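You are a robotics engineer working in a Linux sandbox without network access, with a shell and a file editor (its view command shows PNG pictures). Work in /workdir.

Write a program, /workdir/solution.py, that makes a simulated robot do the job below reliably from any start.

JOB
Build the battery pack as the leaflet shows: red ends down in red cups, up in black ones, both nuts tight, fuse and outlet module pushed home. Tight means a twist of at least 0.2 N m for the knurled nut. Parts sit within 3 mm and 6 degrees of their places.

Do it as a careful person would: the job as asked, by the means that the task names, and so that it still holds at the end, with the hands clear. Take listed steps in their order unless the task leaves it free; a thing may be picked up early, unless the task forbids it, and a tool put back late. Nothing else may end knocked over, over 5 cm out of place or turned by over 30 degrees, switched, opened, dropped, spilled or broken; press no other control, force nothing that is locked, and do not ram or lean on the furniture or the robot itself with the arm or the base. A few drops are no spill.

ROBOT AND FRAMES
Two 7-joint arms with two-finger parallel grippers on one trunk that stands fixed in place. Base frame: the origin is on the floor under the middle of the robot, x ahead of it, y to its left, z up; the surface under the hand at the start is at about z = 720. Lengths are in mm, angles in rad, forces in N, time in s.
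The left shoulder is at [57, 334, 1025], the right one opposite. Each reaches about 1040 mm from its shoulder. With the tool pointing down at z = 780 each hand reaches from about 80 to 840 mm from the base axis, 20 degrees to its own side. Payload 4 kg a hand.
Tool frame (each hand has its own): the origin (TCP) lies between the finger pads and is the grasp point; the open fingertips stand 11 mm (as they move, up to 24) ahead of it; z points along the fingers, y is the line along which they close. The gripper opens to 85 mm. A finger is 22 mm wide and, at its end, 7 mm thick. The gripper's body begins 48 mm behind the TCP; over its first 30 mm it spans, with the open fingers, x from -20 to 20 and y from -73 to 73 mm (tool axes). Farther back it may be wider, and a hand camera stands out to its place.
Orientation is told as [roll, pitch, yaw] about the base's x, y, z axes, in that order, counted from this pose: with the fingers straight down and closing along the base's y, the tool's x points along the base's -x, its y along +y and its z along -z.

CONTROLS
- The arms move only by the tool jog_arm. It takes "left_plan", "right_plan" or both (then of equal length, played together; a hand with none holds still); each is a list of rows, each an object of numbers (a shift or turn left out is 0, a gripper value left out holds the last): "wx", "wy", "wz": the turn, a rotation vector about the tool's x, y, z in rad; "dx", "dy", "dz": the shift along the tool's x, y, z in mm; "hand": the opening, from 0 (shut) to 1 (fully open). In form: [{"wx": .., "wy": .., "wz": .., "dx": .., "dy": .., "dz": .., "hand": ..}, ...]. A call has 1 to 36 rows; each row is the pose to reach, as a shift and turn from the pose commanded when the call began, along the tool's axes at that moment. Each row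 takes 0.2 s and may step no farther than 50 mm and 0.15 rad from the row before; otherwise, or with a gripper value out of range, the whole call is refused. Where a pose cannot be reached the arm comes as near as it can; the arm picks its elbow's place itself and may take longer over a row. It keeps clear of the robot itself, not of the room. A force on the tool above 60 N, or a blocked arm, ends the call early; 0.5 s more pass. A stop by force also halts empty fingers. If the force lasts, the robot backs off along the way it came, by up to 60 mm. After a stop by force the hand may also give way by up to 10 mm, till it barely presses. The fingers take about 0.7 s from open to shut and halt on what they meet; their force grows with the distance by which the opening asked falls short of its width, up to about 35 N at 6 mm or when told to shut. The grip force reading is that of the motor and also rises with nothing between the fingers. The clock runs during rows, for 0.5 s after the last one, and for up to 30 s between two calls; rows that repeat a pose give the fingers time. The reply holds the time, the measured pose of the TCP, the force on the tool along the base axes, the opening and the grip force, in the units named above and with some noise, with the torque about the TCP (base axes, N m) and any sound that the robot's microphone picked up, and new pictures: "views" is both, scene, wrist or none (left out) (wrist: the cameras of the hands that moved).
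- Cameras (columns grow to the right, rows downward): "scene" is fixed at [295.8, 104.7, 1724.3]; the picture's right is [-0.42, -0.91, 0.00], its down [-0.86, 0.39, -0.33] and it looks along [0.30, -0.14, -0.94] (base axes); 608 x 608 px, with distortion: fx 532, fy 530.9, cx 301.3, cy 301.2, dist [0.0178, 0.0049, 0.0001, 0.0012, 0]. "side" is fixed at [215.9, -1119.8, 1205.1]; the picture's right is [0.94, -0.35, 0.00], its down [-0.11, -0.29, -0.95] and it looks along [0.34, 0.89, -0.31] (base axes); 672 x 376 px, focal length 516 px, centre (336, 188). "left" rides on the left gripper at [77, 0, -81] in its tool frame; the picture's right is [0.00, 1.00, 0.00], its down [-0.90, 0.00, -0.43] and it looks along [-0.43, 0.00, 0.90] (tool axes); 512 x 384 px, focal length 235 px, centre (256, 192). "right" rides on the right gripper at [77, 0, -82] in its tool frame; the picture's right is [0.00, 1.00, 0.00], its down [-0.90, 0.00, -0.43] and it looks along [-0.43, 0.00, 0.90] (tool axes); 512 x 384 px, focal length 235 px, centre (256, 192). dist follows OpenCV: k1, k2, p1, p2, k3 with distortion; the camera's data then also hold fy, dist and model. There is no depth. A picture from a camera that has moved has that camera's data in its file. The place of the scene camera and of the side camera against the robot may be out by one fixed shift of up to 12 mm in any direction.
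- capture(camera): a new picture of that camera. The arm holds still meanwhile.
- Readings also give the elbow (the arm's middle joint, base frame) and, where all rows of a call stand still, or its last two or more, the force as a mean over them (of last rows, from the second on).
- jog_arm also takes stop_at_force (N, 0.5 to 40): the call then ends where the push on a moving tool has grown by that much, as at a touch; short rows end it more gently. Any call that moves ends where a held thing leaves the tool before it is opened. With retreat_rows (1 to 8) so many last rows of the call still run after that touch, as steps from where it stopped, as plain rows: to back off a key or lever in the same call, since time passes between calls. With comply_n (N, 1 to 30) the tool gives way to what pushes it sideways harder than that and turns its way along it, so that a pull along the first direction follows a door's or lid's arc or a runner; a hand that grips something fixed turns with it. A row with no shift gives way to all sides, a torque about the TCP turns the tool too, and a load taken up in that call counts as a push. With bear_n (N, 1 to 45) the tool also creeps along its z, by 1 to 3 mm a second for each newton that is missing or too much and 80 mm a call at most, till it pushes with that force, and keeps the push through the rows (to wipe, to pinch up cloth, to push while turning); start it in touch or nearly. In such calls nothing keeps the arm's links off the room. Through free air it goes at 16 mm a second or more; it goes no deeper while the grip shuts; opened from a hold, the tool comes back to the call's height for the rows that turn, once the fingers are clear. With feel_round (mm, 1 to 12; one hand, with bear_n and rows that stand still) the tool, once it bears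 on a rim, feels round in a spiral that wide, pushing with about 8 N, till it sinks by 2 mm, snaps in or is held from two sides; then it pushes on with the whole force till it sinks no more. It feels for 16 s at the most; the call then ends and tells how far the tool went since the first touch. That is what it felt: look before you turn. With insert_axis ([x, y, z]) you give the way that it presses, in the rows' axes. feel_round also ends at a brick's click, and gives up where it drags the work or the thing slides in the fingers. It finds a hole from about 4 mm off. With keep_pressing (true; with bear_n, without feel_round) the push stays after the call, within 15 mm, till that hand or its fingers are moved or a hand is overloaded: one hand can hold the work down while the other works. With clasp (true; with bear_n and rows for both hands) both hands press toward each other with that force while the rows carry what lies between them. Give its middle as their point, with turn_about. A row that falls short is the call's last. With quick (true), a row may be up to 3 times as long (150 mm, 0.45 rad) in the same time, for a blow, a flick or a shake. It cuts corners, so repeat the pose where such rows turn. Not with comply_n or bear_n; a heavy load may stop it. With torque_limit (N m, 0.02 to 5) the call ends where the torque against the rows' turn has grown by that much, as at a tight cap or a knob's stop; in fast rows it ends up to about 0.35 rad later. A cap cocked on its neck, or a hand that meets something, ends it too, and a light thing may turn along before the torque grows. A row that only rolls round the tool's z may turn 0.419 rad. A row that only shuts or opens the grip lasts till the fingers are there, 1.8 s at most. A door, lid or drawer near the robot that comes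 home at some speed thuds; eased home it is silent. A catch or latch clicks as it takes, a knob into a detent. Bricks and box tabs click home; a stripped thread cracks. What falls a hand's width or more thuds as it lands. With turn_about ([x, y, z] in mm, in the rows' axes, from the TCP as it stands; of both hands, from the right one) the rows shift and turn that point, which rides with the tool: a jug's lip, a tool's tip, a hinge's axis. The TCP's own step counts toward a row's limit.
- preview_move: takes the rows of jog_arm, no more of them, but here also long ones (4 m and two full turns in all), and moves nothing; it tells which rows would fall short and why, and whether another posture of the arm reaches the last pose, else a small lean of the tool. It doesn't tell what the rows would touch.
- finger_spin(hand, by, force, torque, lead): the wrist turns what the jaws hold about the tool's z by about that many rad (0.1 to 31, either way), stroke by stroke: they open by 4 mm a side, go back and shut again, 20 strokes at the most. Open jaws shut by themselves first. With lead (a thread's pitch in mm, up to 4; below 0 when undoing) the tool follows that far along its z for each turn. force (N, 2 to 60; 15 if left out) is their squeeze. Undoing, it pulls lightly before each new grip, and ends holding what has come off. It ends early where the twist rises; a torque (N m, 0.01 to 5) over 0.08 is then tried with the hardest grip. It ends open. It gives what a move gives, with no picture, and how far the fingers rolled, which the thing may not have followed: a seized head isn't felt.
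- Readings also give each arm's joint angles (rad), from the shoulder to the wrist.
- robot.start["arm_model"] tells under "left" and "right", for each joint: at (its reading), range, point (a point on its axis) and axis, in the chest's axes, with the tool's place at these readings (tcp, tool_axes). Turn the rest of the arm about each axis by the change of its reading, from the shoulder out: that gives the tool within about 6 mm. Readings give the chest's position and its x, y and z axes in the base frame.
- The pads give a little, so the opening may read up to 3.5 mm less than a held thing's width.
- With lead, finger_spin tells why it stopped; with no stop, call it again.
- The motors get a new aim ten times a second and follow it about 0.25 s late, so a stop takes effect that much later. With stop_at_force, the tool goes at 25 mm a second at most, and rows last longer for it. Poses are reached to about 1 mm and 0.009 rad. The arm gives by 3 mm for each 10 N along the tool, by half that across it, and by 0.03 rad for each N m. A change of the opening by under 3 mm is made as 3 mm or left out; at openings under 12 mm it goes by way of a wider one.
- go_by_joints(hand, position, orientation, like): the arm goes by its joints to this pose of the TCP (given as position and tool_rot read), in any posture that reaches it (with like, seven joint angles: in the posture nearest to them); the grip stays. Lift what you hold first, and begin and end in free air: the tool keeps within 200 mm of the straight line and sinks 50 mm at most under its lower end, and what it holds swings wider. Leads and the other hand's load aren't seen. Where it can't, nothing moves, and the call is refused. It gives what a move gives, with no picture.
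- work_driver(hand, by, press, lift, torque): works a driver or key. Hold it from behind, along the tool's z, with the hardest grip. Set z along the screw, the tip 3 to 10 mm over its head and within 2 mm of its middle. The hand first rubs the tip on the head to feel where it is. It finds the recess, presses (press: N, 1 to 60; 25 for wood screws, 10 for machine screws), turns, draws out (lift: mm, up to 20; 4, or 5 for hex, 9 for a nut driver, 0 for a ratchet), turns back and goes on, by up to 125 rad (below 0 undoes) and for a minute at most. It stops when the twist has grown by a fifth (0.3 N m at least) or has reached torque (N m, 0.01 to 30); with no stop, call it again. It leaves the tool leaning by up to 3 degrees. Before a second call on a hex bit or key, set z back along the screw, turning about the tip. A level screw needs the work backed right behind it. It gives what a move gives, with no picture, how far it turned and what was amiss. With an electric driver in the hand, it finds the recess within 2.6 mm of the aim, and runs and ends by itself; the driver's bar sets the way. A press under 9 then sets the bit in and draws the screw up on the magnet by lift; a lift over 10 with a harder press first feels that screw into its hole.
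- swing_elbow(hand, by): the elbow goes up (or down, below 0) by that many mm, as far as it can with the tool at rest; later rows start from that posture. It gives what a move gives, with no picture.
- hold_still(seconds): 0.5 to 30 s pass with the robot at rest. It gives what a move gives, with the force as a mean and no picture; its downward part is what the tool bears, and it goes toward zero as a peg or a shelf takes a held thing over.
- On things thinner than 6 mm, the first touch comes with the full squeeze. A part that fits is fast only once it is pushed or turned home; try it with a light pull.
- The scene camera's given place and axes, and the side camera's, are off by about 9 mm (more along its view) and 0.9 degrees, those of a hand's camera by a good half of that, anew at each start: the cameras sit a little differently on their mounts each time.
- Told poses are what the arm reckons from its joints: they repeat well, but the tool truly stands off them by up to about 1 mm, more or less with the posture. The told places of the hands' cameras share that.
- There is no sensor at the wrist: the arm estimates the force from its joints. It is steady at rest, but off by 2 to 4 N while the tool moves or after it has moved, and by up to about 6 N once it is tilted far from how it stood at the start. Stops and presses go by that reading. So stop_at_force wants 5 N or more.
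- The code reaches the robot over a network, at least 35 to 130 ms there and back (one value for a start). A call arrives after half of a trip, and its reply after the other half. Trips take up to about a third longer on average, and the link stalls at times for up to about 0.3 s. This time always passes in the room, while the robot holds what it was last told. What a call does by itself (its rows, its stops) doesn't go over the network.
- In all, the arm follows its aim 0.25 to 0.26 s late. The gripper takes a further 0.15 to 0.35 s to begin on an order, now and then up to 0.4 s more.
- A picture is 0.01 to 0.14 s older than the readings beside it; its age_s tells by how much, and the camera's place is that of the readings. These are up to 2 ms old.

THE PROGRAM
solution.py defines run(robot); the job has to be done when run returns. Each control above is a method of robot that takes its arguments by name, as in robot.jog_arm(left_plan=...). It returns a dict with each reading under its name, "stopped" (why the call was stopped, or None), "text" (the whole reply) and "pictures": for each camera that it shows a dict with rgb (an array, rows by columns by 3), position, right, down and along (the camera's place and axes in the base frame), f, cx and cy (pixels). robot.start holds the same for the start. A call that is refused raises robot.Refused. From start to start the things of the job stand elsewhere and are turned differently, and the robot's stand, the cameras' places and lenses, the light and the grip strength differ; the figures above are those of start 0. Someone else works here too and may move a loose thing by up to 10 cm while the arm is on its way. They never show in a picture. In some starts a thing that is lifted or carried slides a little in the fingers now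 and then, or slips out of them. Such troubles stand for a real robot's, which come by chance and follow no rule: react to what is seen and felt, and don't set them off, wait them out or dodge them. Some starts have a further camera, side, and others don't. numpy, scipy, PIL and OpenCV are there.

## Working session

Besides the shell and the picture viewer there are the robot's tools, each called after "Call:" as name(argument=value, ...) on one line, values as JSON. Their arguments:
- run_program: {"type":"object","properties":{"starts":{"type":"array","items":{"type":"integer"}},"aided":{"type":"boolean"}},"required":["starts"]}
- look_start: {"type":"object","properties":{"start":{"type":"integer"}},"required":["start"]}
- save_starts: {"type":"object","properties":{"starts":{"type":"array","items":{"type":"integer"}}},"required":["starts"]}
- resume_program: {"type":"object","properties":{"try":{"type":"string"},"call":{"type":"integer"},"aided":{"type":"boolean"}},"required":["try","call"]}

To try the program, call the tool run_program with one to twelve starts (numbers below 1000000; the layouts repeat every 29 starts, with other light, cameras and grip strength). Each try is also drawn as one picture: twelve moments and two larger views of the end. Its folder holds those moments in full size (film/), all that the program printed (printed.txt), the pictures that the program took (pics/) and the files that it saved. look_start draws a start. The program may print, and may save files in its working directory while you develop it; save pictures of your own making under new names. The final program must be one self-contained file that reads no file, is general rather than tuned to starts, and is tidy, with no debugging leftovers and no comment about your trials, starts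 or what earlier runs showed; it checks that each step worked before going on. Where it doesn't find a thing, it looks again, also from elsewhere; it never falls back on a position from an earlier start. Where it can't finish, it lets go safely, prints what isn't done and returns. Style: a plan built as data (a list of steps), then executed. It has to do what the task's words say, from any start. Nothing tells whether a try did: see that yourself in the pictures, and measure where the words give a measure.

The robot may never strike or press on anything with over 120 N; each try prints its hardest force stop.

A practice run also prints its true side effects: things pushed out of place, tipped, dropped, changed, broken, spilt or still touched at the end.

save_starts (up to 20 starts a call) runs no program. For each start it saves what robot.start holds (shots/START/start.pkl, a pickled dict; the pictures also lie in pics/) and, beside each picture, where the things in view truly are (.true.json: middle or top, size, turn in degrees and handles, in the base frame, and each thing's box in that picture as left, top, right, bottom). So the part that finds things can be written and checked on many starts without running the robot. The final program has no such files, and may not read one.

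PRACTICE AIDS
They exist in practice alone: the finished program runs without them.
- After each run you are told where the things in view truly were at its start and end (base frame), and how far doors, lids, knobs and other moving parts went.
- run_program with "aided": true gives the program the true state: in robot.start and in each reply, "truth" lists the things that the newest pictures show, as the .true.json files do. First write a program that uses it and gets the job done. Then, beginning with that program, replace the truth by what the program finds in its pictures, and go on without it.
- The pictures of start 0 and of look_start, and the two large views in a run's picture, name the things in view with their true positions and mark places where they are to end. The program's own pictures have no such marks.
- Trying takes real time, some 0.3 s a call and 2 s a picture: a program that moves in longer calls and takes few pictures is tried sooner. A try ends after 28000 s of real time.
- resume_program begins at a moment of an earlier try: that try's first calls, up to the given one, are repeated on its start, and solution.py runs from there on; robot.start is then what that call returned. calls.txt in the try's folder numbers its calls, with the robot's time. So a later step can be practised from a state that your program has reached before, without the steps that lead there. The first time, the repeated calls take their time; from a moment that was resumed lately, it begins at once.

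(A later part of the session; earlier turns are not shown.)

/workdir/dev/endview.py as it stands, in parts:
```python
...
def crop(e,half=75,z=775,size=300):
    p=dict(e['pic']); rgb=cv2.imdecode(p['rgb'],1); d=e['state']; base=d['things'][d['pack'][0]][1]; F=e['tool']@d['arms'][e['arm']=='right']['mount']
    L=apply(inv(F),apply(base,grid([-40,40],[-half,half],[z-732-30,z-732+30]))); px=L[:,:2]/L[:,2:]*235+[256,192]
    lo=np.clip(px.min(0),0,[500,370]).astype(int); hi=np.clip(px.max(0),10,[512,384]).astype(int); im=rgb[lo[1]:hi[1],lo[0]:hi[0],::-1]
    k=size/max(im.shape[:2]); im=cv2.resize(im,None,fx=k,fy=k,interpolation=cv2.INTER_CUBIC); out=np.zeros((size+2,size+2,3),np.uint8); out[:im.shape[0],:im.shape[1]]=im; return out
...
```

```bash
cd /workdir; cat src/60_routes.py
```

```text
# ---------------------------------------------------------------------------
# Routes: by which grasps, and through which hands, a part gets to its seat.
# ---------------------------------------------------------------------------

LEANS = (0, 2, 4, 6, 8, 12, 16, 22, 30, 38, 45)
MEETING_POINTS = grid((520, 590), (-100, 0, 100), (900, 950))
STANDOFF = 70.0
RESERVE = 5.0
PUSH_LENGTHS = (42, 18)
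PUSH_ATTITUDES = np.array([facing(heading, tilt) @ turn(Z, roll) for tilt in (0, 14, 28, 42, 56)
                           for heading in range(0, 360 if tilt else 90, 30) for roll in range(0, 360, 90)])

Move = namedtuple("Move", "cost kind arm tool width thing taking", defaults=(None,) * 6)
NO_MOVE = Move(np.inf)


def pinches(shape):
    """The pairs of faces by which a part can be pinched: a frame between them (y across), their size, and a cost."""
    low, high = shape.handle.bounds()
    middle, (length, width, height) = pose((low + high) / 2), high - low
    if shape.fold == ROUND:
        yield middle, (1, width, height), 0
    else:
        yield middle, (length, width, height), 0
        yield middle @ turn(Z, 90), (width, length, height), 0
    ends = np.outer([shape.low[2] + 0.3, shape.high[2] - 0.3], Z)
    if len(shape.rests) > 1 and shape.body.distance(ends).max() < 0:
        yield pose(ends.mean(0)) @ turn(X, 90), (5, shape.high[2] - shape.low[2], 5), 2.5


@functools.cache
def grasps_of(shape):
    """The ways to hold a part: tool poses in its own frame, the widths that they shut on, and their costs."""
    is_round, found = shape.fold == ROUND, []
    pitches = {(side + sense * lean) % 360: lean for side in range(0, 360, 90) for lean in LEANS for sense in (1, -1)}
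    for frame, (length, width, height), price in pinches(shape):
        if width > 70:
            continue
        face = grid(spaced(-length / 2, length / 2, 1), [0], spaced(-height / 2, height / 2, 0.5))
        full, tip, hand = min(length, 22) * min(height, 17) * 2, fingertip(width), Solids(gripper(width + 1))
        if is_round and height > 40:
            places = grid(np.array([-1, -0.55, 0, 0.55, 1]) * (height / 2 - 9), [0], [2.5, 4.5, 6.5, 9.5])
        else:
            places = grid([0], [0] if is_round and not price else [-9, -4.5, 0, 4.5, 9], [-2.7, -1, 0.5, 2, 3.5, 5, 8])
        for (pitch, lean), (anchor, offset, depth) in itertools.product(pitches.items(), places):
            if is_round and pitch > (8 if price else 180):
                continue
            tool = shift(z=anchor) @ turn(Y, pitch) @ DOWN @ shift(offset, 0, depth - tip)
            across, _, along = apply(inv(tool), face).T
            touching = (np.abs(across) < 10.5) & (along < tip - 0.5)
            bite = tip - along[touching].min(initial=tip)
            if touching.sum() < (0.8 if price else 0.2) * full or bite > 30:
                continue
            if hand.distance(apply(inv(frame @ tool), shape.hull), 1).min() > 0.3:
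                firm = min(touching.sum() / full, 1) * min(0.4 + bite / 10, 1)
                lever = abs(anchor * np.sin(np.radians(pitch))) / 50 + abs(offset) / 12
                cost = price + 3 * (1 - firm) + lean / 25 + lever + ramp(bite, 19, 45)
                found += [(frame @ tool @ turn(Z, roll), round(width, 1), cost) for roll in (0, 180)]
    return tuple(np.array(column) for column in zip(*found))


def settled(shape, place):
    """The same pose, but for a lying round part spun so that its y axis is level."""
    if shape.fold != ROUND or abs(place[2, 2]) > 0.8:
        return place
    return place @ turn(Z, np.degrees(np.arctan2(place[2, 1], place[2, 0])))


def squared(shape, held, width):
    """The pose in the tool frame that a part takes when the pads shut on it."""
    endwise = abs(held[1, 2]) > 0.7
    across = unit(held[1, :3] * [1, 1, 0]) if shape.fold == ROUND and not endwise else np.round(held[1, :3])
    held = about(fingertip(width) * Z, aligning(held[:3, :3] @ across, Y)) @ held
    return shift(y=-apply(held, shape.middle if endwise else shape.handle.centres[0])[1]) @ held


def apart(takings, given, taken):
    """Whether hands at some poses in another's frame face it, and their pads keep apart while they shut on those widths."""
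    axes, half = takings[..., :3, :3], np.array([11, 7.5, 19])
    clear, along_ours, along_theirs = axes[..., 2, 2] < 0.15, half + np.abs(axes) @ half, half + half @ np.abs(axes)
    for sides in itertools.product((1, -1), repeat=2):
        ours, theirs = (np.outer(side * (width / 2 + half[1]), Y) + np.outer(fingertip(width) - half[2], Z)
                        for side, width in zip(sides, (given, taken)))
        offset = takings[..., :3, 3] + np.einsum("...ij,...j->...i", axes, theirs) - ours
        gaps = np.maximum(np.abs(offset) - along_ours, np.abs(np.einsum("...ij,...i->...j", axes, offset)) - along_theirs)
        clear &= gaps.max(-1) > 2.5
    return clear


def least(costs, most):
    """The indices of the lowest finite costs."""
    return np.argsort(costs, axis=None)[:min(np.isfinite(costs).sum(), most)]


def free_spots(body, scene, shape):
    """Two spots on the mat that have room for a part, and that both hands reach easily."""
    points = apply(scene.mat.pose, grid(either_way(140, 20), either_way(360, 20), [MAT_THICKNESS + 5]))
    room = Solids(scene.solids()[1:]).distance(points, 150) - norm((shape.high - shape.low)[:2]) / 2
    farthest = np.max([norm(points - arm.shoulder, axis=1) for arm in body.arms], 0)
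    scores, spots = 3 * np.minimum(room, 55) - np.maximum(farthest, 690) - 1000 * (room < 12), []
    for _ in range(2):
        spots.append(points[scores.argmax()])
        scores[norm(points - spots[-1], axis=1) < 70] = -np.inf
    return spots


class Router:
    """Finds the next move toward one seat. Costs are kept as arrays over all grasps; a part in a hand adds its own."""

    def __init__(self, body, scene, step, seat, failures):
        self.body, self.scene, self.shape, self.relief = body, scene, step.shape, Relief(scene.solids())
        self.failures, self.twins = failures, step.shape.twins[::1 + len(step.shape.twins) // 12]
        self.grasps, self.widths, self.costs = grasps_of(step.shape)
        self.holder = body.holder
        if self.holder:
            self.grasps = np.concatenate([self.grasps, [inv(self.holder.load.pose)]])
            self.widths, self.costs = np.append(self.widths, self.holder.width), np.append(self.costs, np.inf)
        self.known, self.endings = {}, {}
        for arm in body.arms:
            costs, tools = self.holds(arm, seat, self.relief, step.entry + 5)
            lean = np.degrees(np.arccos(np.clip(-tools[:, 2, 2], -1, 1)))
            self.endings[arm] = np.where(lean < step.most_lean, costs + 3 * (lean / step.most_lean) ** 2, np.inf), tools

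    def dread(self, arm, poses):
        """What each pose costs for being much like those in which moves of that arm have failed."""
        count = sum((norm(poses[..., :3, 3] - failed[:3, 3], axis=-1) < 20) & ((poses * failed)[..., :3, :3].sum((-1, -2)) > 2.7)
                    for which, failed in self.failures if which is arm)
        return count ** 2 / 2

    def holds(self, arm, place, relief, rise=25):
        """For each grasp: what it costs an arm to hold the part by it at a place and `rise` above, and its tool pose.

        Grasps that are still to be made have to leave some reach and room to spare.
        """
        tools = (settled(self.shape, place) @ self.shape.twins)[None] @ self.grasps[:, None]
        costs = np.full(tools.shape[:2], np.inf)
        steep, made = tools[..., 2, 2] < -0.5, np.broadcast_to(np.isinf(self.costs)[:, None], costs.shape)
        costs[steep] = np.maximum(*(arm.strain(shift(z=z) @ tools[steep], RESERVE * ~made[steep]) for z in (0, rise)))
        for width in np.unique(self.widths):
            live = np.isfinite(costs) & (self.widths == width)[:, None]
            eased = tools[live] + np.multiply.outer(made[live], shift(z=1.5) - np.eye(4))
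            costs[live] += relief.crowding(eased, width) + 4 * np.abs(eased[:, 2, 1])
        costs += self.dread(arm, tools)
        best = np.arange(len(costs)), costs.argmin(1)
        return costs[best], tools[best]

    def remembered(self, arm, place):
        key = arm, place.tobytes()
            self.known[key] = self.holds(arm, place, self.relief)

    def seating(self, arm, costs):
        """Straight to the seat. Like the other ways, it returns the grasp to use and the move to make with it."""
        more, tools = self.endings[arm]
        best = (costs + more).argmin()
        return best, Move(costs[best] + more[best], "deliver", arm, tools[best])

    def passing(self, arm, costs):
        """Through the other hand."""
        offers = self.costs + self.endings[self.body.other(arm)][0]
        gives, takes = least(costs, 300), least(offers, 300)
        totals = costs[gives, None] + offers[takes]
        for row, give in zip(totals, gives):
            if (arm, give) not in self.known:
                takings = (inv(self.grasps[give]) @ self.twins)[:, None] @ self.grasps[takes]
                self.known[arm, give] = apart(takings, self.widths[give], self.widths[takes]).any(0)
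            row[~self.known[arm, give]] = np.inf
        for pair in least(totals, 30):
            give, take = gives[pair // len(takes)], takes[pair % len(takes)]
            if (arm, give, take) not in self.known:
                self.known[arm, give, take] = self.meeting(arm, give, take)
            move = self.known[arm, give, take]
            if np.isfinite(move.cost):
                return give, move._replace(cost=totals.flat[pair] + move.cost / 2 + 2)
        return 0, NO_MOVE

    def meeting(self, giver, give, take):
        """Where two hands had best meet, to pass the part from one grasp to another."""
        taker, giving, best = self.body.other(giver), self.grasps[give], NO_MOVE
        hand, points = Solids(gripper(self.widths[give] + 12)), np.vstack(hand_points(round(self.widths[take] + 16)))
        rolls = np.array([pose(point) @ turn(Y, roll) for point in MEETING_POINTS for roll in range(0, 360, 20)])
        takings = self.twins @ self.grasps[take]
        for taking in takings[apart(inv(giving) @ takings, self.widths[give], self.widths[[take]])]:
            relative = inv(giving) @ taking
            if self.dread(giver, relative) > 1 or hand.distance(apply(relative, points), 3).min() < 2.5:
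                continue
            places = rolls @ aligning(giving[:3, 2] - taking[:3, 2], -giver.side * Y) @ pose(-self.shape.middle)
            costs = sum(np.maximum(arm.strain(places @ grasp), arm.strain(places @ grasp @ shift(z=-STANDOFF)))
                        for arm, grasp in ((giver, giving), (taker, taking))) + (places[:, 2, 3] - 850) / 500
            for i in np.argsort(costs)[:min((costs < best.cost).sum(), 12)]:
                tools = places[i] @ np.array([giving, taking, giving @ shift(z=-STANDOFF), taking @ shift(z=-STANDOFF)])
                if self.relief.excess(tools, points, 16).max() < -30:
                    best = Move(costs[i], "hand_over", giver, tools[0], self.widths[take], None, relative)
                    break
        return best

    def parking(self, arm, costs, rests=None, hopeful=False):
        """By way of a free spot, on which the part is stood or laid; if `hopeful`, even with no route from there."""
        best = 0, NO_MOVE
        rests = rests or [rest for rest in self.shape.rests[:1 + (self.shape.fold == ROUND)] if abs(rest[2, 2]) > 0.5]
        for (x, y, _), rest in itertools.product(free_spots(self.body, self.scene, self.shape), rests):
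            for yaw in self.shape.yaws(rest, 45):
                place = self.shape.resting(rest, x, y, yaw, TABLE_HEIGHT + MAT_THICKNESS)
                more, tools = self.remembered(arm, place)
                grasp = (costs + more).argmin()
                cost = costs[grasp] + more[grasp] + 3
                if cost < best[1].cost:
                    cost += min(self.onward(place), 30 if hopeful else np.inf)
                    if cost < best[1].cost:
                        best = grasp, Move(cost, "park", arm, tools[grasp])
        return best

    def laying(self, arm, costs):
        return self.parking(arm, costs, self.shape.rests, True)

    def onward(self, place):
        """The cost of going on from a parking place."""
        key = place.tobytes()
            starts = [(arm, self.costs + self.remembered(arm, place)[0]) for arm in self.body.arms]
            self.known[key] = self.cheapest(starts, (self.seating, self.passing))[2].cost

    @staticmethod
    def cheapest(starts, ways):
        """The best start, grasp and move. A more roundabout way is tried only while the best one is dear."""
        best = 0, 0, NO_MOVE
        for rank, way in enumerate(ways):
            for i, (arm, costs) in enumerate(starts):
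                if costs.min() + (0, 3.5, 5, 12)[rank] < best[2].cost:
                    best = min(best, (i, *way(arm, costs)), key=lambda option: option[2].cost)
        return best

    def next_move(self, things):
        """What to do next with the part in hand, or else with one of some loose things. Strays on the pack come first."""
        ways = self.seating, self.passing, self.parking, self.laying
        strays = [thing for thing in things if self.scene.over_pack(thing)]
        if self.holder:
            return self.cheapest([(self.holder, np.where(np.isinf(self.costs), 0, np.inf))], ways[2 * bool(strays):])[2]
        best, things = NO_MOVE, strays or things
        for skews in ([(0, 0)], [(0, 20), (0, -20), (13, 0), (13, 20), (13, -20)]):
            picks = [self.pick(arm, thing, *skew) for thing in things for arm in self.body.arms for skew in skews]
            i, grasp, move = self.cheapest([(arm, costs) for arm, _, costs, _ in picks], ways)
            if move.cost < best.cost:
                arm, thing, _, tools = picks[i]
                best = Move(move.cost, "fetch", arm, tools[grasp], self.widths[grasp], thing)
            if best.cost < np.inf:
                return best
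        return min((self.pushing(thing) for thing in things), key=lambda move: move.cost)

    def pick(self, arm, thing, tip, yaw):
        """The costs and tool poses of picking a thing up; with a tip or a yaw, the fingers are to turn it so far."""
        skew = about(thing.middle, turn(np.cross(thing.middle - arm.shoulder, Z), tip) @ turn(Z, yaw))
        costs, tools = self.holds(arm, skew @ thing.pose, Relief(self.scene.solids(thing)))
        return arm, thing, self.costs + costs + tip / 10 + abs(yaw) / 20, tools

    def pushing(self, thing):
        """For a thing that no grasp has room for: a push with shut fingertips, toward open mat."""
        hull, own, others = apply(thing.pose, thing.shape.hull), Solids(thing.solids), Solids(self.scene.solids(thing))
        hull, relief = hull[hull[:, 2] > hull[:, 2].min() + 2.5], Relief(others.items)
        sides, best = Solids(others.items[1:]), NO_MOVE
        for heading, length in itertools.product(range(0, 360, 20), PUSH_LENGTHS):
            way = turn(Z, heading)[:3, 0]
            ahead = [others.distance(hull + share * length * way).min() for share in (0, 0.3, 0.6, 1)]
            floors = self.scene.floor(thing.middle + np.outer([0, length, length + 70], way))
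            if min(ahead) < min(ahead[0], 0) - 1.5 or floors[0] != floors[1] or not floors[2]:
                continue
            farthest = min(norm(thing.middle + length * way - arm.shoulder) for arm in self.body.arms)
            cost = 20 - sides.distance(hull + length * way, 60).mean() / 4 + max(farthest - 780, 0) / 8
            spots = hull - 2.5 * way
            spots = spots[(own.distance(spots) > 1.1) & (np.abs((spots - thing.middle) @ np.cross(Z, way)) < 3 + thing.shape.radius / 6)]
            if cost < best.cost and len(spots):
                move = self.pushing_along(spots[::1 + len(spots) // 25], way, length, own, relief)
                best = min(best, move._replace(cost=cost + move.cost, thing=thing), key=lambda option: option.cost)
        return best

    def pushing_along(self, spots, way, length, own, relief):
        """The best pose from which to push some way, with the lowest corner of the fingertips at one of some spots."""
        corners = grid([-11, 0, 11], [-7.5, 0, 7.5], [fingertip(0)]) @ PUSH_ATTITUDES[:, :3, :3].transpose(0, 2, 1)
        leading = np.array([rows[rows @ (way - Z) > (rows @ (way - Z)).max() - 1].mean(0) for rows in corners])
        tools = np.repeat(PUSH_ATTITUDES, len(spots), 0)
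        tools[:, :3, 3] = (spots - leading[:, None]).reshape(-1, 3)
        (fingers, body), best = hand_points(0), NO_MOVE
        costs = np.array([arm.strain(tools, RESERVE) + arm.strain(pose(length * way + 30 * Z) @ tools, RESERVE) + self.dread(arm, tools)
                          for arm in self.body.arms]) / 2 + 2 * (1 + tools[:, 2, 2])
        for share, (points, margin, below) in itertools.product((0, 1, 0.5), ((fingers, 1, 1), (body, 5, 4))):
            live = np.flatnonzero(np.isfinite(costs).any(0))
            costs[:, live[relief.excess(pose(share * length * way) @ tools[live], points, margin) > -below]] = np.inf
        for which, i in zip(*np.unravel_index(least(costs, 400), costs.shape)):
            points = apply(tools[i], fingers)
            if min(own.distance(points + z * Z, 3).min() for z in (0, 5, 12)) > 0.7:
                depth = -min(own.distance(points + far * way, 3).min() for far in (6, 9))
                cost = costs[which, i] + 3 * max(3 - depth, 0)
                if cost < best.cost and depth > 0.7:
                    best = Move(cost, "push", self.body.arms[which], tools[i], 0, None, pose(length * way))
        return best
```

```bash
cd /workdir; cat dev/probe.py dev/build.py dev/t30.py dev/t38.py dev/t39.py dev/lg.sh dev/f.sh dev/st.py
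```

```text
# ===== development probe =====
import pickle, time, os, traceback, builtins, base64, zlib
np.set_printoptions(precision=2, suppress=True, linewidth=220)
LOG = open('log.txt', 'w')
def log(*a):
    LOG.write(' '.join(map(str, a)) + '\n'); LOG.flush()
def print(*a):
    log('!!', *a); builtins.print(*a)
SH = {s.name: s for s in PARTS}
P = dict(n=0, clock=0, pic=None, k=0, b=None)
def tw(T):
    v = untwist(T); return np.r_[v[:3], np.degrees(v[3:])].round(2)
def dump_state(b):
    S = b.scene
    if not S.mat: return None
    th = lambda t: (t.shape.name, t.pose, t.askew, t.gripped, t.seat)
    return dict(n=P['n'], mat=S.mat.pose, fixtures=[tuple(f) for f in S.fixtures], things=[th(t) for t in S.things],
                pack=[S.things.index(t) for t in S.pack], fitted={k: S.things.index(t) for k, t in b.fitted.items() if t in S.things}, stale=b.stale, done=set(b.done),
                arms=[dict(mount=a.mount.pose, gain=a.mount.gain, aim=a.aim, told=a.told, error=a.error, load=th(a.load) if a.load else None, width=a.width, opening=a.opening) for a in b.body.arms])
def restore(b, d, told=False):
    S = b.scene
    def th(e):
        t = Thing(SH[e[0]], e[1]); t.askew, t.gripped, t.seat = e[2:]; return t
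    S.mat = Thing(MAT, d['mat']); S.fixtures = [Solid(*f) for f in d['fixtures']]; S.things = [th(e) for e in d['things']]
    S.pack = [S.things[i] for i in d['pack']]; b.fitted = {k: S.things[i] for k, i in d['fitted'].items()}; b.stale = d['stale']; b.done = set(d['done']); P['n'] = d['n']
    for a, e in zip(b.body.arms, d['arms']):
        a.mount.gain = e['gain']; a.mount.pose, a.aim, a.error, a.width = e['mount'], e['aim'], e['error'], e['width']; a.load = th(e['load']) if e['load'] else None
        if told: a.told, a.opening = e['told'], e['opening']
def wrap(cls, name):
    def deco(f):
        old = getattr(cls, name)
        setattr(cls, name, lambda *a, **k: f(old, *a, **k))
    return deco
def save(name, obj):
    with open(name, 'ab') as f: pickle.dump(obj, f)
@wrap(Body, 'call')
def _(old, self, control, **k):
    before = {a: a.told for a in self.arms}; P['n'] += 1
    try: r = old(self, control, **k)
    except Trouble as e: log('   #%d' % P['n'], control, 'REFUSED', e); raise
    if control == 'capture':
        P['pic'] = r['pictures'][k['camera']]; return r
    if control == 'preview_move':
        if 'fall short' in r['text']: log('   preview', r['text'][:300])
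        return r
    P['clock'] = r['clock']
    opts = {x: (np.round(y, 2).tolist() if not isinstance(y, (str, bool)) else y) for x, y in k.items() if not x.endswith('_plan')}
    out = '   #%d t%.1f %s %s' % (P['n'], r['clock'], control[:11], opts or '')
    for a in self.arms:
        rows = k.get(a.name + '_plan')
        if rows or k.get('hand') == a.name:
            err = ''
            if rows:
                w = a.aim @ twist([rows[-1].get(x, 0) for x in ('dx', 'dy', 'dz', 'wx', 'wy', 'wz')])
                err = 'r%d e%s/%.2f' % (len(rows), (a.told[:3, 3] - w[:3, 3]).round(1), gap(w, a.told)[1])
            out += ' %s %s %s F%s o%.1f' % (a.name[0].upper(), a.told[:3, 3].round(1), err, np.array(r[a.name + '_force']), a.opening)
            if k.get('quick') or control != 'jog_arm': out += ' q7 %.1f E%s' % (a.joints[6], np.round(r[a.name + '_elbow']).astype(int))
    log(out)
    extra = {x: r[x] for x in r if not x.startswith(('left', 'right', 'chest', 'stopped')) and x not in ('text', 'clock', 'pictures')}
    if extra or (r['stopped'] and 'as was asked' not in r['stopped']) or 'reach' in r['text']:
        log('      >', (r['stopped'] or '').split(';')[0][:150], extra, 'REACH' if 'reach' in r['text'] else '') if control != 'swing_elbow' or r['stopped'] else 0
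    elif r['stopped']: log('      > touch')
    return r
@wrap(Body, 'look')
def _(old, self, arm):
    v = old(self, arm); v.rgb = P['pic']['rgb']; P['k'] += 1; v.k = P['k']; P['view'] = v
    pic = dict(P['pic']); pic['rgb'] = cv2.imencode('.png', v.rgb)[1]
    save('views.pkl', dict(k=v.k, n=P['n'], arm=arm.name, pic=pic, tool=v.tool, opening=v.opening, state=dump_state(P['b'])))
    return v
def overlay(view, traces, label):
    im = cv2.resize(view.rgb, None, fx=2, fy=2, interpolation=cv2.INTER_CUBIC)
    for t in traces:
        for q in (t.laid()[1] + .5) * 2 - .5:
            x, y = int(round(q[0])), int(round(q[1]))
            if 0 < x < 1024 and 0 < y < 768: im[y, x] = (0, 255, 255) if t.carried_along else (255, 0, 255)
    cv2.putText(im, label, (5, 22), 0, 0.7, (255, 255, 0), 2)
    cv2.imwrite('g%03d.jpg' % view.k, im[..., ::-1], [1, 92])
@wrap(Scene, 'follow')
def _(old, self, view, things, *a, **k):
    p = things[0].pose; m = old(self, view, things, *a, **k)
    log('   v%d follow %s merit %.2f moved %s %.2f err %s' % (view.k, things[0].shape.name, m, (things[0].pose[:3, 3] - p[:3, 3]).round(2), gap(p, things[0].pose)[1], tw(view.error.pose)[:3])); return m
@wrap(Scene, 'fit_load')
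def _(old, self, views, load):
    g = load.gripped; near, far = old(self, views, load); f = shift(z=fingertip(views[0].opening) - 8); off = lambda p: tw(inv(f) @ p @ inv(g) @ f)[[0, 1, 2, 4]]
    log('   v%d %s %s merit %.2f off %s' % (views[0].k, 'EXAM' if views[1:] else 'load', load.shape.name, near[0], off(near[1])), 'far %.2f %s' % (far[0], off(far[1])) if far[0] > near[0] + .03 or views[1:] else '')
    if views[1:]:
        t = Thing(load.shape, views[0].hand @ (far if far[0] > near[0] + .04 else near)[1])
        for v in views: overlay(v, [Trace(v, t, Solids(moved(views[0].hand, gripper(views[0].opening)[:11])))], '%d exam' % v.k)
    return near, far
@wrap(Builder, 'glance')
def _(old, self, arm, things, *a, **k):
    try: return old(self, arm, things, *a, **k)
    finally:
        v = P['view']; hid = moved(v.hand @ arm.load.pose, arm.load.shape.solids) if arm.load else []
        tr = [Trace(v, t, Solids(self.scene.solids(t) + hid)) for t in things] + ([Trace(v, arm.load, Solids(self.scene.solids()), True)] if arm.load else [])
        overlay(v, [t for t in tr if len(t.rows)], '%d %s' % (v.k, P.get('step', '')))
@wrap(Router, 'next_move')
def _(old, self, *a):
    t = time.process_time(); m = old(self, *a)
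    if m.kind: log(' MOVE', m.kind, m.arm.name, 'cost %.1f' % m.cost, m.tool[:3, 3].round(1), 'z', m.tool[:3, 2], 'y', m.tool[:3, 1], m.width, '%.1fs' % (time.process_time() - t))
    return m
@wrap(Builder, 'advance')
def _(old, self, step):
    if P.get('step') != step.name: log('STEP', step.name, 't%.0f' % P['clock'], 'call', P['n'])
    P['step'] = step.name; save('states.pkl', dump_state(self)); return old(self, step)
@wrap(Builder, 'take_stock')
def _(old, self):
    old(self); S = self.scene
    log('STOCK missing', [s.name for s in S.missing(PARTS, [a.load for a in self.body.arms if a.load])], ' '.join('%s%s%s' % (t.shape.name[:4], t.middle.round().astype(int), '' if t.pose[2, 2] > .99 else '/%.0f' % angle(t.pose[:3, 2], Z)) for t in S.loose))
    if P.get('hook'): P.pop('hook')(self)
@wrap(Builder, '__init__')
def _(old, self, robot):
    if RESUME:
        start0, state = pickle.loads(zlib.decompress(base64.b64decode(RESUME)))
        class R0: start = start0
        old(self, R0); self.body.robot = robot
        restore(self, state, True)
        if 'left_position' in robot.start:
            for a in self.body.arms: a.read(robot.start)
    else:
        old(self, robot)
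        st = dict(robot.start); st['pictures'] = {c: {x: y for x, y in p.items() if x != 'rgb'} for c, p in st['pictures'].items()}; P['start'] = st
    save('start.pkl', P.get('start') or start0)
    P['b'] = self
_run = run
def run(robot):
    global PLAN
    s = PRINTS.get(tuple(robot.start.get('left_position', ())) + tuple(robot.start.get('right_position', ())))
    log('start', s, os.path.exists('/workdir/src'))
    try: experiment(s, robot)
    except Exception: log(traceback.format_exc()); builtins.print(traceback.format_exc()[-900:])
    log('END t%.0f calls %d' % (P['clock'], P['n'])); builtins.print('END t%.0f calls %d' % (P['clock'], P['n']))
def only(*names):
    PLAN[:] = [st for st in PLAN if any(st.name.startswith(n) for n in names)]
def experiment(s, robot): _run(robot)
RESUME = None
_miss = Builder.miss
def miss(arm, tool):
    m = _miss(arm, tool); log('   miss %.2f' % m, tw(inv(pose(tool[:3, 3])) @ arm.tool @ inv(tool) @ pose(tool[:3, 3]))); return m
Builder.miss = staticmethod(miss)
@wrap(Builder, 'sink')
def _(old, self, arm, level, *a):
    p = arm.tool; h = old(self, arm, level, *a); log('   sink h %.1f drift %s' % (h, (arm.tool - p)[:2, 3].round(1))); return h
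@wrap(Scene, 'bears_out')
def _(old, self, view, thing, exactly):
    r = old(self, view, thing, exactly)
    if r is False or thing in self.pack:
        t = Trace(view, thing, Solids(self.solids(thing))); log('   v%d bears %s %s share %.2f' % (view.k, thing.shape.name, r, t.share), t.agreement() if len(t.rows) else '', thing.middle.round())
    return r
@wrap(Builder, 'take_hold')
def _(old, self, arm, thing, place, width):
    if arm is not None and self.body.other(arm).load: log('   offered moved', (place[:3, 3] - (self.body.other(arm).tool @ thing.pose)[:3, 3]).round(2))
    return old(self, arm, thing, place, width)
@wrap(Builder, 'gauge')
def _(old, self, arm, nut):
    h = old(self, arm, nut); log('   GAUGE %.2f' % h, 'base', tw(self.scene.pack[0].pose)); return h
import sys,glob,pickle,os,base64,zlib
src=''.join(open(f).read() for f in sorted(glob.glob('/workdir/src/*.py')))
def items(f):
    out=[]
    with open(f,'rb') as h:
        while True:
            try: out.append(pickle.load(h))
            except EOFError: return out
if __name__=='__main__':
    if len(sys.argv)>1:
        pf='/workdir/dev/prints.pkl'
        pr=pickle.load(open(pf,'rb')) if os.path.exists(pf) else {}
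        for d in glob.glob('/workdir/shots/*/start.pkl'):
            n=int(d.split('/')[-2])
            if n not in pr.values(): st=pickle.load(open(d,'rb')); pr[tuple(map(float,st['left_position']))+tuple(map(float,st['right_position']))]=n
        pickle.dump(pr,open(pf,'wb'))
        src+=open('/workdir/dev/probe.py').read()+'PRINTS = %r\n'%pr
        if sys.argv[1]!='-': src+=open('/workdir/dev/'+sys.argv[1]).read()
        if len(sys.argv)>2:
            run,n=sys.argv[2],int(sys.argv[3]); st=[s for s in items(f'/workdir/runs/{run}/states.pkl') if s and s['n']==n][-1]
            src+='RESUME = %r\n'%base64.b64encode(zlib.compress(pickle.dumps((items(f'/workdir/runs/{run}/start.pkl')[0],st))))
    open('/workdir/solution.py','w').write(src); compile(src,'solution.py','exec')
from lib import *
import resource
def items(f):
    out=[]
    with open(f,'rb') as h:
        while True:
            try: out.append(pickle.load(h))
            except EOFError: return out
def views_of(run, ks, mounts=None):
    M={}; V=[]
    for e in items((run if run[0]=='/' else '/workdir/runs/'+run)+'/views.pkl'):
        if e['k'] not in ks: continue
        p=dict(e['pic']); p['rgb']=cv2.imdecode(p['rgb'],1); h=e['arm']
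        if h not in M:
            M[h]=Mount(inv(e['tool'])@campose(p))
            if e['state']: a=e['state']['arms'][h=='right']; M[h].pose,M[h].gain=a['mount'],a['gain']
        v=View(p,M[h],e['tool'],e['opening']); v.rgb=p['rgb']; v.k=e['k']; v.state=e['state']; V.append(v)
    return V
SH={s.name:s for s in PARTS}
def scene_of(d):
    S=Scene()
    def th(e):
        t = Thing(SH[e[0]], e[1]); t.askew, t.gripped, t.seat = e[2:]; return t
    S.mat = Thing(MAT, d['mat']); S.fixtures = [Solid(*f) for f in d['fixtures']]; S.things = [th(e) for e in d['things']]; S.pack = [S.things[i] for i in d['pack']]; return S
if __name__=='__main__':
    for s in eval(sys.argv[1]):
        V=views_of('013_start%d'%s,range(1,13)); t=time.process_time(); t1=time.time(); S=Scene(); S.take_in(V,[])
        print(s,'cpu %.0f wall %.0f'%(time.process_time()-t,time.time()-t1),'MB',resource.getrusage(0).ru_maxrss//1024,[x.name for x in S.missing(PARTS)],[(t.shape.name,t.middle.round()) for t in S.things if t.shape in (FUSE,OUTLET)],flush=True)
from t30 import *
run,k0=sys.argv[1],int(sys.argv[2]); n=int(sys.argv[3]) if len(sys.argv)>3 else 12
V=views_of(run,range(k0,k0+n)); S=scene_of(V[0].state)
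S0=Scene(); S0.take_in(views_of(run,range(1,13)),[]); S.first_views,S.first_solids,S.fixtures=S0.first_views,S0.first_solids,S0.fixtures
S.fixtures=[f._replace(colour='wood') if abs(f.half[2]-3.75)<.01 else f for f in S.fixtures]
for v in V: v.cover_hand()
import lib
_fit=lib.fit
def fit(thing,views,others,flat):
    p=thing.middle; z=thing.pose[:3,2]; m=_fit(thing,views,others,flat)
    if thing.shape.name in sys.argv[4:] and m>.5: print('fit',thing.shape.name,flat,p.round(),z.round(2),'->',thing.middle.round(1),thing.pose[:3,2].round(2),'%.2f'%m, 'vol %.2f'%VOL[0].rate(thing.shape,thing.middle[None],thing.pose[None,:3,:3])[0] if VOL else '','all %.2f'%merit(agreement(traces_of(thing,views,others,12))),len(traces_of(thing,views,others,12)))
    return m
lib.fit=fit
VOL=[]
_v=Scene.volume
def vv(*a):
    VOL[:]=[_v(*a)]; return VOL[0]
Scene.volume=vv
for cls,name in ((Volume,'__init__'),(Volume,'guesses'),(Volume,'tumbled'),(Scene,'detect'),(Scene,'review')):
    def w(old,name):
        def f(*a,**k):
            t=time.process_time(); r=old(*a,**k); print('  ',name,'%.1fs'%(time.process_time()-t)); return r
        return f
    setattr(cls,name,w(getattr(cls,name),name))
t=time.process_time(); S.take_in(V,[]); print('cpu %.0f'%(time.process_time()-t),[s.name for s in S.missing(PARTS)],[(t.shape.name,t.middle.round(),t.pose[:3,2].round(2)) for t in S.loose])
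from t30 import *
run,k0,n=sys.argv[1],int(sys.argv[2]),int(sys.argv[3])
ims=[]
for e in items(f'/workdir/runs/{run}/views.pkl'):
    if k0<=e['k']<k0+n:
        im=cv2.imdecode(e['pic']['rgb'],1)[...,::-1].copy(); cv2.putText(im,str(e['k']),(5,20),0,0.7,(0,255,255),2); ims.append(im)
while len(ims)%3: ims.append(ims[0]*0)
cv2.imwrite('/workdir/v/m.jpg',np.vstack([np.hstack(ims[i:i+3]) for i in range(0,len(ims),3)]),[1,88])
#!/bin/bash
# lg.sh run from to : compact log between two patterns
sed -n "/$2/,/$3/p" /workdir/runs/$1/log.txt | sed -e "s/{'quick': True}/q/; s/jog_arm //; s/{'stop_at_force': \([0-9.]*\)}/sf\1/; s/  */ /g; s/\[ /[/g; s/'//g; s/the right tool went since the first touch/went/; s/the left tool went since the first touch/went/" | cut -c1-${4:-190}
#!/bin/bash
# drop routine lines
grep -v "follow base\|  *miss\| q [LR]\| r3 .*o[0-9.]*$" | sed 's/ e\[[^]]*\]\/[0-9.]*//; s/finger_spin {hand: [a-z]*, /spin {/'
from t30 import *
class R0: pass
def builder_at(run,n=None,pick=None):
    r=R0(); r.Refused=ValueError; r.start=items(f'/workdir/runs/{run}/start.pkl')[0]; b=Builder(r)
    sts=[s for s in items(f'/workdir/runs/{run}/states.pkl') if s]
    d=[s for s in sts if (s['n']==n if pick is None else pick(s))][-1 if pick is None else 0]
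    b.scene=S=scene_of(d); b.fitted={k:S.things[i] for k,i in d['fitted'].items()}; b.stale=False; b.done=set(d['done'])
    for a,e in zip(b.body.arms,d['arms']):
        a.mount.pose,a.aim,a.error,a.width,a.told,a.opening=e['mount'],e['aim'],e['error'],e['width'],e['told'],e['opening']
        if e['load']: a.load=Thing(SH[e['load'][0]],e['load'][1]); a.load.gripped=e['load'][3]
    return b
def plan_view(S,things=(),tools=(),centre=None,half=130,scale=3):
    R=Relief(S.solids()); c=np.array(centre if centre is not None else things[0].middle[:2]); xs=np.arange(-half,half,1/scale)
    P=np.dstack(np.meshgrid(c[0]-xs,c[1]-xs,indexing='ij')); h=R.heights(P,0)
    im=cv2.applyColorMap(np.uint8(np.clip((h-715)*2.2,0,255)),cv2.COLORMAP_TURBO)
    def px(p): return np.int32(((c-p[:,:2])+half)*scale)[:,::-1]
    for t in things: cv2.polylines(im,[cv2.convexHull(px(apply(t.pose,t.shape.hull)))],True,(255,255,255),1)
    for T,w in tools:
        for s in moved(T,pads(w)): cv2.polylines(im,[cv2.convexHull(px(solid_hull(s,100)))],True,(0,0,255),1)
    return im
```

```bash
cd /workdir; dev/lg.sh 020_start79 "STEP nut 1" "END" 170 | dev/f.sh | grep -v "^ *#.*sf\|touch$" | cut -c1-170 | head -120
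```

```text
STEP nut 1 t632 call 466
 MOVE fetch right cost 3.2 [536.3 -130.6 759.8] z [0.09 0.05 -0.99] y [0.5 -0.87 0. ] 26.0 0.3s
 v138 follow nut merit 0.69 moved [0.55 0.46 0. ] 0.29 err [-0.01 0. -0.01]
 #471 t639.1 R [537.2 -130.4 760.2] r1 F[2.8 1. -0.2] o26.0
 MOVE deliver right cost 2.5 [719.1 -13.5 855.7] z [0.09 0.05 -0.99] y [0.5 -0.87 -0. ] None 0.0s
 v139 load nut merit 0.78 off [-0.15 0.12 -0.04 -0.02] 
 v140 load nut merit 0.74 off [-0.13 0.08 -0.05 -0.02] 
 v141 load nut merit 0.76 off [-0.14 0.09 -0.05 -0. ] 
 v142 load nut merit 0.78 off [-0.14 0.09 -0.04 -0.01] 
 sink h 0.4 drift [-0.3 0.4]
 #482 t652.0 R [717.7 -12.9 855.3] r1 F[0.4 0.9 -0.9] o40.0
 v143 bears nut True share 1.00 [0.86 0.97] [719. -13. 835.]
 GAUGE 5.75 base [720.13 -90.42 732. 0. 0. 0.56]
 #491 t722.5 spin {by: 31, force: 15, torque: 0.33, lead: 1.0} R [716.9 -12.3 850.8] F[1.9 0.9 -1.1] o39.5 q7 -2.7 E[416 -148 1156]
 > {fingers rolled: 15.882, strokes: 6} 
 #492 t723.5 R [717.5 -12.3 851. ] r1 F[0.2 -0.9 -1. ] o39.5
 #493 t795.8 spin {by: 31, force: 15, torque: 0.33, lead: 1.0} R [716.7 -11.1 847.9] F[-0.1 -1.2 -1.4] o38.5 q7 -2.7 E[416 -147 1155]
 > {fingers rolled: 15.708, strokes: 6} 
 #494 t796.6 R [717.8 -12.4 848.1] r1 F[0.9 1. -0.9] o38.5
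 #495 t846.5 spin {by: 31, force: 15, torque: 0.33, lead: 1.0} R [715.8 -11.7 847.6] F[1.4 -0.5 -2.4] o38.5 q7 0.3 E[422 -166 1162]
 > the twist at the wrist rose to the torque asked for {fingers rolled: 6.283, strokes: 5} 
 #496 t847.5 R [715.8 -11.6 861.8] r2 F[2.7 1.3 -2.8] o38.5
 GAUGE -1.00 base [718.48 -89.64 732. 0. 0. 1.54]
 #498 t849.4 R [715.4 -11.8 888.6] r1 F[0.6 -0.8 -0.3] o38.5
 v147 bears nut True share 0.93 [0.81 0.95] [716. -11. 828.]
STEP nut 2 t849 call 499
 MOVE fetch right cost 7.2 [830.9 -334.2 750.6] z [0.71 -0. -0.71] y [-0. -1. 0.] 26.0 0.5s
 v148 follow nut merit 0.38 moved [0.74 -0.77 0. ] 2.15 err [-0.02 -0.01 0. ]
 #505 t859.1 R [832.1 -333.8 751.2] r1 F[-0.4 0.8 -1.4] o25.2
 MOVE park right cost 3.1 [510.9 -126.3 758.2] z [0.35 0.61 -0.71] y [-0.87 0.5 -0. ] None 0.4s
 #508 t867.8 swing_elbow {hand: right, by: 300} R [628.1 -201.7 845.3] F[0.2 -0.6 -1.9] o25.2 q7 -2.7 E[321 -381 1351]
 #510 t871.3 swing_elbow {hand: right, by: 300} R [510.8 -126.4 773.4] F[-0.5 0.5 -1.6] o25.2 q7 -3.0 E[376 -411 1291]
 v149 load nut merit 0.43 off [-0.28 0.01 -0.04 0.01] far 0.57 [3.7 -0.05 -6.9 -4.85]
!! nut 2: the nut may have slid in the fingers
 #515 t874.8 swing_elbow {hand: right, by: 300} R [510.9 -126.3 839.2] F[0.9 0.2 -1.8] o25.2 q7 -3.0 E[325 -475 1318]
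 #517 t881.2 swing_elbow {hand: right, by: 300} R [538.1 -99.4 869.3] F[0.7 -0.6 -2.2] o25.2 q7 -1.1 E[288 -340 1379]
 v150 EXAM nut merit 0.36 off [-0.18 0.04 -0.07 0.05] far 0.46 [0.05 0.15 -1.06 -2.32]
 MOVE park right cost 3.1 [503.5 -106.3 757.9] z [0.66 -0.17 -0.73] y [0.26 0.97 0. ] None 0.5s
 v152 load nut merit 0.37 off [0.38 -0.03 0.12 0.1 ] far 0.62 [3.4 -0.03 -0.96 -4.84]
!! nut 2: the nut may have slid in the fingers
 v153 EXAM nut merit 0.34 off [-0.14 -0.16 -0.08 0.05] far 0.48 [2.13 0.16 1.19 0.15]
 MOVE park right cost 3.1 [531.7 -121.8 760.2] z [-0.48 0.48 -0.73] y [-0.71 -0.71 -0. ] None 0.5s
 v155 load nut merit 0.55 off [0.18 -0.18 0.04 0.05] far 0.64 [3.7 -0.11 -6.06 -1.34]
 #542 t907.5 R [531.5 -121. 765.9] r1 F[2.2 1.5 2. ] o25.2
 sink h -3.1 drift [1. -0.8]
 #544 t910.9 R [532.4 -121.8 757.4] r1 F[2.1 0.6 1.2] o40.0
 v156 follow nut merit 0.29 moved [3.95 -4.06 0. ] 2.52 err [-0.19 -0.03 -0.09]
 MOVE fetch right cost 0.1 [523.9 -114.6 756.9] z [0. 0. -1.] y [0.46 -0.89 0. ] 26.0 0.2s
 v157 follow nut merit 0.48 moved [-1.9 5.92 0. ] 1.30 err [0.01 0. -0.22]
 #552 t919.0 R [522.3 -108.5 756.5] r1 F[1. 0.5 -0.7] o26.0
 MOVE deliver right cost 0.0 [720.4 -167.5 852.2] z [-0. -0. -1.] y [0.28 -0.96 0. ] None 0.0s
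 v158 load nut merit 0.47 off [0.39 -0.04 0.16 0.07] far 0.65 [-2.36 0.07 3.89 -0.7 ]
!! nut 2: the nut may have slid in the fingers
 v159 EXAM nut merit 0.43 off [-0.03 0.08 0.18 0. ] far 0.48 [-0.8 0.07 1.85 0.68]
 MOVE deliver right cost 0.1 [721.3 -168.2 854.1] z [-0.01 0.01 -1. ] y [-0.48 -0.88 0. ] None 0.0s
 v161 load nut merit 0.47 off [0.11 0.1 0.11 0.33] far 0.52 [-0.48 -0.02 0.91 1.43]
 v162 load nut merit 0.50 off [0.11 0.04 0.11 0.31] far 0.54 [-0.68 -0.05 1.16 0.73]
 sink h -6.3 drift [0.3 -0.2]
!! nut 2: the nut does not take the thread this way up
 v163 EXAM nut merit 0.28 off [0.02 0.13 0.04 -0. ] far 0.44 [-0.12 -0.07 -3.01 -0.37]
 MOVE park right cost 10.7 [521.1 -109.8 755.7] z [-0.01 -0.01 -1. ] y [0.5 -0.87 -0. ] None 0.5s
 v165 load nut merit 0.41 off [0.18 0.03 0.06 -0.08] 
 #587 t951.1 R [521.3 -109.6 761.2] r1 F[1.9 1.7 0.6] o26.0
 sink h 0.7 drift [-0.5 -0.2]
 #589 t954.3 R [520.9 -109.7 756.4] r1 F[0.2 1.8 0.3] o40.0
 v166 follow nut merit 0.61 moved [-0.73 -0.11 0. ] 0.53 err [0.02 0.01 0.06]
 MOVE fetch left cost 7.7 [518.5 -107.9 764.5] z [0.03 -0.1 -0.99] y [-0.96 -0.27 -0. ] 26.0 0.9s
 v167 follow nut merit 0.02 moved [5.83 -1.1 0. ] 2.21 err [0.01 -0. 0. ]
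!! nut 2: the nut is not where it was
 #598 t966.4 swing_elbow {hand: left, by: 300} L [555.3 201.8 947.9] F[0.1 1. 0.6] o85.2 q7 2.7 E[295 336 1374]
 MOVE fetch right cost 0.1 [581.6 -97.8 756.9] z [0. 0. -1.] y [0.5 -0.87 -0. ] 26.0 0.2s
 v180 follow nut merit 0.53 moved [1.54 1.29 0. ] 2.67 err [-0. -0. -0.29]
 #626 t1003.7 R [583.2 -97.1 756.9] r1 F[-0.2 0.7 -0.9] o26.0
 MOVE deliver right cost 0.1 [719.8 -168. 852.7] z [0. 0. -1.] y [0.88 -0.48 0. ] None 0.0s
 #629 t1008.3 swing_elbow {hand: right, by: 300} R [720.2 -168.3 875.8] F[-0.6 0.5 -1. ] o26.0 q7 0.7 E[430 -286 1220]
 v181 load nut merit 0.49 off [0.18 0.12 0.06 -0.09] far 0.62 [-1.84 -0.04 3.19 0.04]
!! nut 2: the nut may have slid in the fingers
 #636 t1014.9 swing_elbow {hand: left, by: 300} L [571.9 141.7 928.7] F[-1. 1.3 -1.9] o85.2 q7 2.3 E[324 444 1332]
 #638 t1018.0 swing_elbow {hand: left, by: 300} L [592.9 86.6 921.2] F[-1.3 1.2 -2.3] o85.2 q7 2.7 E[378 364 1298]
 v182 EXAM nut merit 0.44 off [-0.05 -0.02 0.14 0. ] far 0.48 [-0.81 -0.01 1.51 0.31]
 MOVE deliver right cost 0.2 [720.1 -168.4 854.2] z [-0. 0. -1.] y [-0.96 -0.28 0. ] None 0.0s
 v184 load nut merit 0.34 off [0.02 0.02 0.01 0.06] 
 v185 load nut merit 0.40 off [0.05 0.06 0.03 0.1 ] 
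 sink h 7.3 drift [0.5 -0.4]
 sink h -6.1 drift [-0.1 -0.2]
 #651 t1032.7 R [720.4 -168.4 847.2] r1 F[0.8 1.4 -0.4] o40.0
 v186 bears nut False share 1.00 [0.27 0.44] [720. -167. 835.]
!! nut 2: the nut is not seen in its place
 GAUGE -1.00 base [718.27 -89.1 732. 0. 0. 1.32]
 #687 t1135.4 spin {by: 31, force: 15, torque: 0.33, lead: 1.0} R [719.5 -167.9 846.6] F[0.1 1.7 -1.2] o38.5 q7 -2.7 E[412 -198 1215]
 > {fingers rolled: 15.184, strokes: 6} 
 #688 t1136.2 R [719.5 -166.1 846.7] r1 F[0.6 -0.1 -0.8] o38.5
 #689 t1207.9 spin {by: 31, force: 15, torque: 0.33, lead: 1.0} R [719.5 -167.1 847.4] F[0.1 1.4 -2. ] o38.5 q7 -2.7 E[412 -199 1215]
 > {fingers rolled: 15.708, strokes: 6} 
 #690 t1208.7 R [719.8 -167.2 847.5] r1 F[0.5 2.3 0.4] o38.5
 #691 t1281.4 spin {by: 31, force: 15, torque: 0.33, lead: 1.0} R [719.5 -166.9 846.6] F[1.4 1.6 -0.1] o38.5 q7 -2.7 E[409 -195 1217]
 > {fingers rolled: 15.708, strokes: 6} 
 #692 t1282.2 R [719. -166.4 845.8] r1 F[1.3 0.8 -0.8] o38.5
 #693 t1354.5 spin {by: 31, force: 15, torque: 0.33, lead: 1.0} R [719. -167.5 845.7] F[1.5 1. 0.1] o38.5 q7 -2.7 E[409 -197 1218]
 > {fingers rolled: 15.708, strokes: 6} 
 #694 t1355.3 R [719.2 -166.1 844.7] r1 F[1.5 0.6 -1.1] o38.5
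 #695 t1427.8 spin {by: 31, force: 15, torque: 0.33, lead: 1.0} R [718.4 -167.8 846.4] F[-0.2 1.4 0.6] o38.5 q7 -2.7 E[410 -195 1216]
 > {fingers rolled: 15.708, strokes: 6} 
 #696 t1428.7 R [719.3 -167.5 846.2] r1 F[1. 0.8 -1.6] o38.5
 #697 t1500.6 spin {by: 31, force: 15, torque: 0.33, lead: 1.0} R [718.6 -166.7 846.4] F[1.4 2.3 -1.2] o38.5 q7 -2.7 E[411 -194 1213]
 > {fingers rolled: 15.708, strokes: 6} 
 #698 t1501.4 R [719.2 -167.4 846.5] r1 F[0.7 2.8 -1. ] o38.5
 #699 t1574.0 spin {by: 31, force: 15, torque: 0.33, lead: 1.0} R [717.9 -167.5 847.4] F[-0.3 0.2 0.6] o38.5 q7 -2.7 E[407 -193 1220]
 > {fingers rolled: 15.708, strokes: 6} 
 #700 t1574.8 R [718.9 -167. 846.9] r1 F[0.5 2.7 -0.8] o38.5
 #701 t1575.8 R [719.5 -166.8 861.7] r2 F[2. 1.5 -1.9] o38.5
 GAUGE 7.25 base [717.44 -88.43 732. 0. 0. 1.04]
 #703 t1577.0 R [719.3 -167.7 888.2] r1 F[-0.2 1.8 -2.2] o38.5
 v202 bears nut True share 1.00 [0.53 0.63] [719. -167. 837.]
!! nut 2: the nut is not tight
 #708 t1584.5 swing_elbow {hand: right, by: 300} R [639. -173.2 939.6] F[0.4 1.5 -1.2] o85.2 q7 0.3 E[355 -301 1323]
 #710 t1588.4 swing_elbow {hand: right, by: 300} R [602.1 -176.1 940.3] F[0.2 2.2 -0.4] o85.2 q7 1.9 E[316 -285 1355]
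 GAUGE -1.00 base [717.56 -88.84 732. 0. 0. 0.84]
 #740 t1684.1 spin {by: 31, force: 15, torque: 0.33, lead: 1.0} R [718.9 -167.7 846.9] F[0.1 2.3 -1.2] o38.5 q7 -2.7 E[409 -197 1219]
 > {fingers rolled: 15.184, strokes: 6} 
```

```bash
cd /workdir; cat src/35_search.py | sed -n 1,60p; cat dev/ed.py
```

```text
TUMBLES = 40000


def traces_of(thing, views, others=None, count=5):
    """The thing's traces in the views that show it best."""
    middle = thing.middle
    views = sorted((v for v in views if (middle - v.frame[:3, 3]) @ v.frame[:3, 2] > 20),
                   key=lambda v: norm(middle - v.frame[:3, 3]) * (1 if v.shows(v.project(middle[None]))[0] else 3))
    traces = []
    for view in views:
        trace = Trace(view, thing, others)
        if len(trace.rows) >= 12 and trace.share > 0.1:
            traces.append(trace)
        if len(traces) == count:
            break
    return traces


def climb(thing, traces, trials):
    """Applies that one of some motions which the traces rate highest."""
    thing.pose = trials[sum(trace.weight * trace.rate(trials) for trace in traces).argmax()] @ thing.pose


def merit(scores):
    """One figure for edge and colour agreement."""
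    return float(scores[0] * (0.4 + 0.6 * scores[1]))


class Volume:
    """A block of space in voxels: how well each agrees with each colour, over all views that show it.

    Pixels that the `known` solids account for count less. `floor` gives the height of the floor under points.
    """

    def __init__(self, views, low, high, step, known=(), floor=None):
        spans = [np.arange(a, b + 1e-6, step) for a, b in zip(low, high)]
        self.low, self.step, self.size = np.array(low, float), step, np.array([len(span) for span in spans])
        self.values = np.zeros((len(COLOURS), self.size.prod()), np.uint8)
        backdrops = [view.backdrop(known) for view in views]
        for cells in batches(np.arange(self.size.prod()), 50000):
            points = self.points(cells).astype(np.float32)
            if floor:
                mat, wood = self.mean(views, backdrops, points, [COLOURS.index("mat"), COLOURS.index("wood")])
                filled = mat + wood * (floor(points) == TABLE_HEIGHT) < 0.85 * 255
                cells, points = cells[filled], points[filled]
            self.values[1:, cells] = self.mean(views, backdrops, points, range(1, len(COLOURS))) + 0.5

    def points(self, cells):
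        return self.low + self.step * np.transpose(np.unravel_index(cells, self.size))

    @staticmethod
    def mean(views, backdrops, points, colours):
        total, weights = np.zeros((len(colours), len(points)), np.float32), np.full(len(points), 0.3, np.float32)
        for view, (depth, explained) in zip(views, backdrops):
            into = inv(view.frame).astype(np.float32)
            local = points @ into[:3, :3].T + into[:3, 3]
            pixels = local[:, :2] * (view.focal / np.maximum(local[:, 2:], 5)) + view.centre.astype(np.float32)
            seen = np.flatnonzero(sample(depth, pixels, cv2.INTER_NEAREST) > np.abs(local[:, 2]))
def sub(f,a,b,n=1):
    p=f if f.startswith('/') else '/workdir/src/'+f; s=open(p).read(); assert s.count(a)>=1,(f,a); assert n!=1 or s.count(a)==1,(f,a,s.count(a)); open(p,'w').write(s.replace(a,b))
def span(f,a,b,new):
    p=f if f.startswith('/') else '/workdir/src/'+f; s=open(p).read(); i=s.index(a); j=s.index(b,i) if b else len(s); open(p,'w').write(s[:i]+new+s[j:])
```

```bash
cd /workdir; cat > dev/crop.py <<'EOF'
import sys,cv2,numpy as np
# crop.py run x0 y0 w h cols k k k ... : crops of overlay pictures
run=sys.argv[1]; x0,y0,w,h,cols=map(int,sys.argv[2:7]); ims=[]
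for k in sys.argv[7:]:
    im=cv2.imread(f'/workdir/runs/{run}/g{int(k):03d}.jpg')[y0:y0+h,x0:x0+w].copy(); cv2.putText(im,k,(5,22),0,0.7,(0,255,255),2); ims.append(im)
while len(ims)%cols: ims.append(ims[0]*0)
cv2.imwrite('/workdir/v/m.jpg',np.vstack([np.hstack(ims[i:i+cols]) for i in range(0,len(ims),cols)]),[1,92])
EOF
python dev/crop.py 020_start79 340 280 360 340 4 138 139 148 149 151 152 156 157 158 166 180 181
```

```text
(no output)
```

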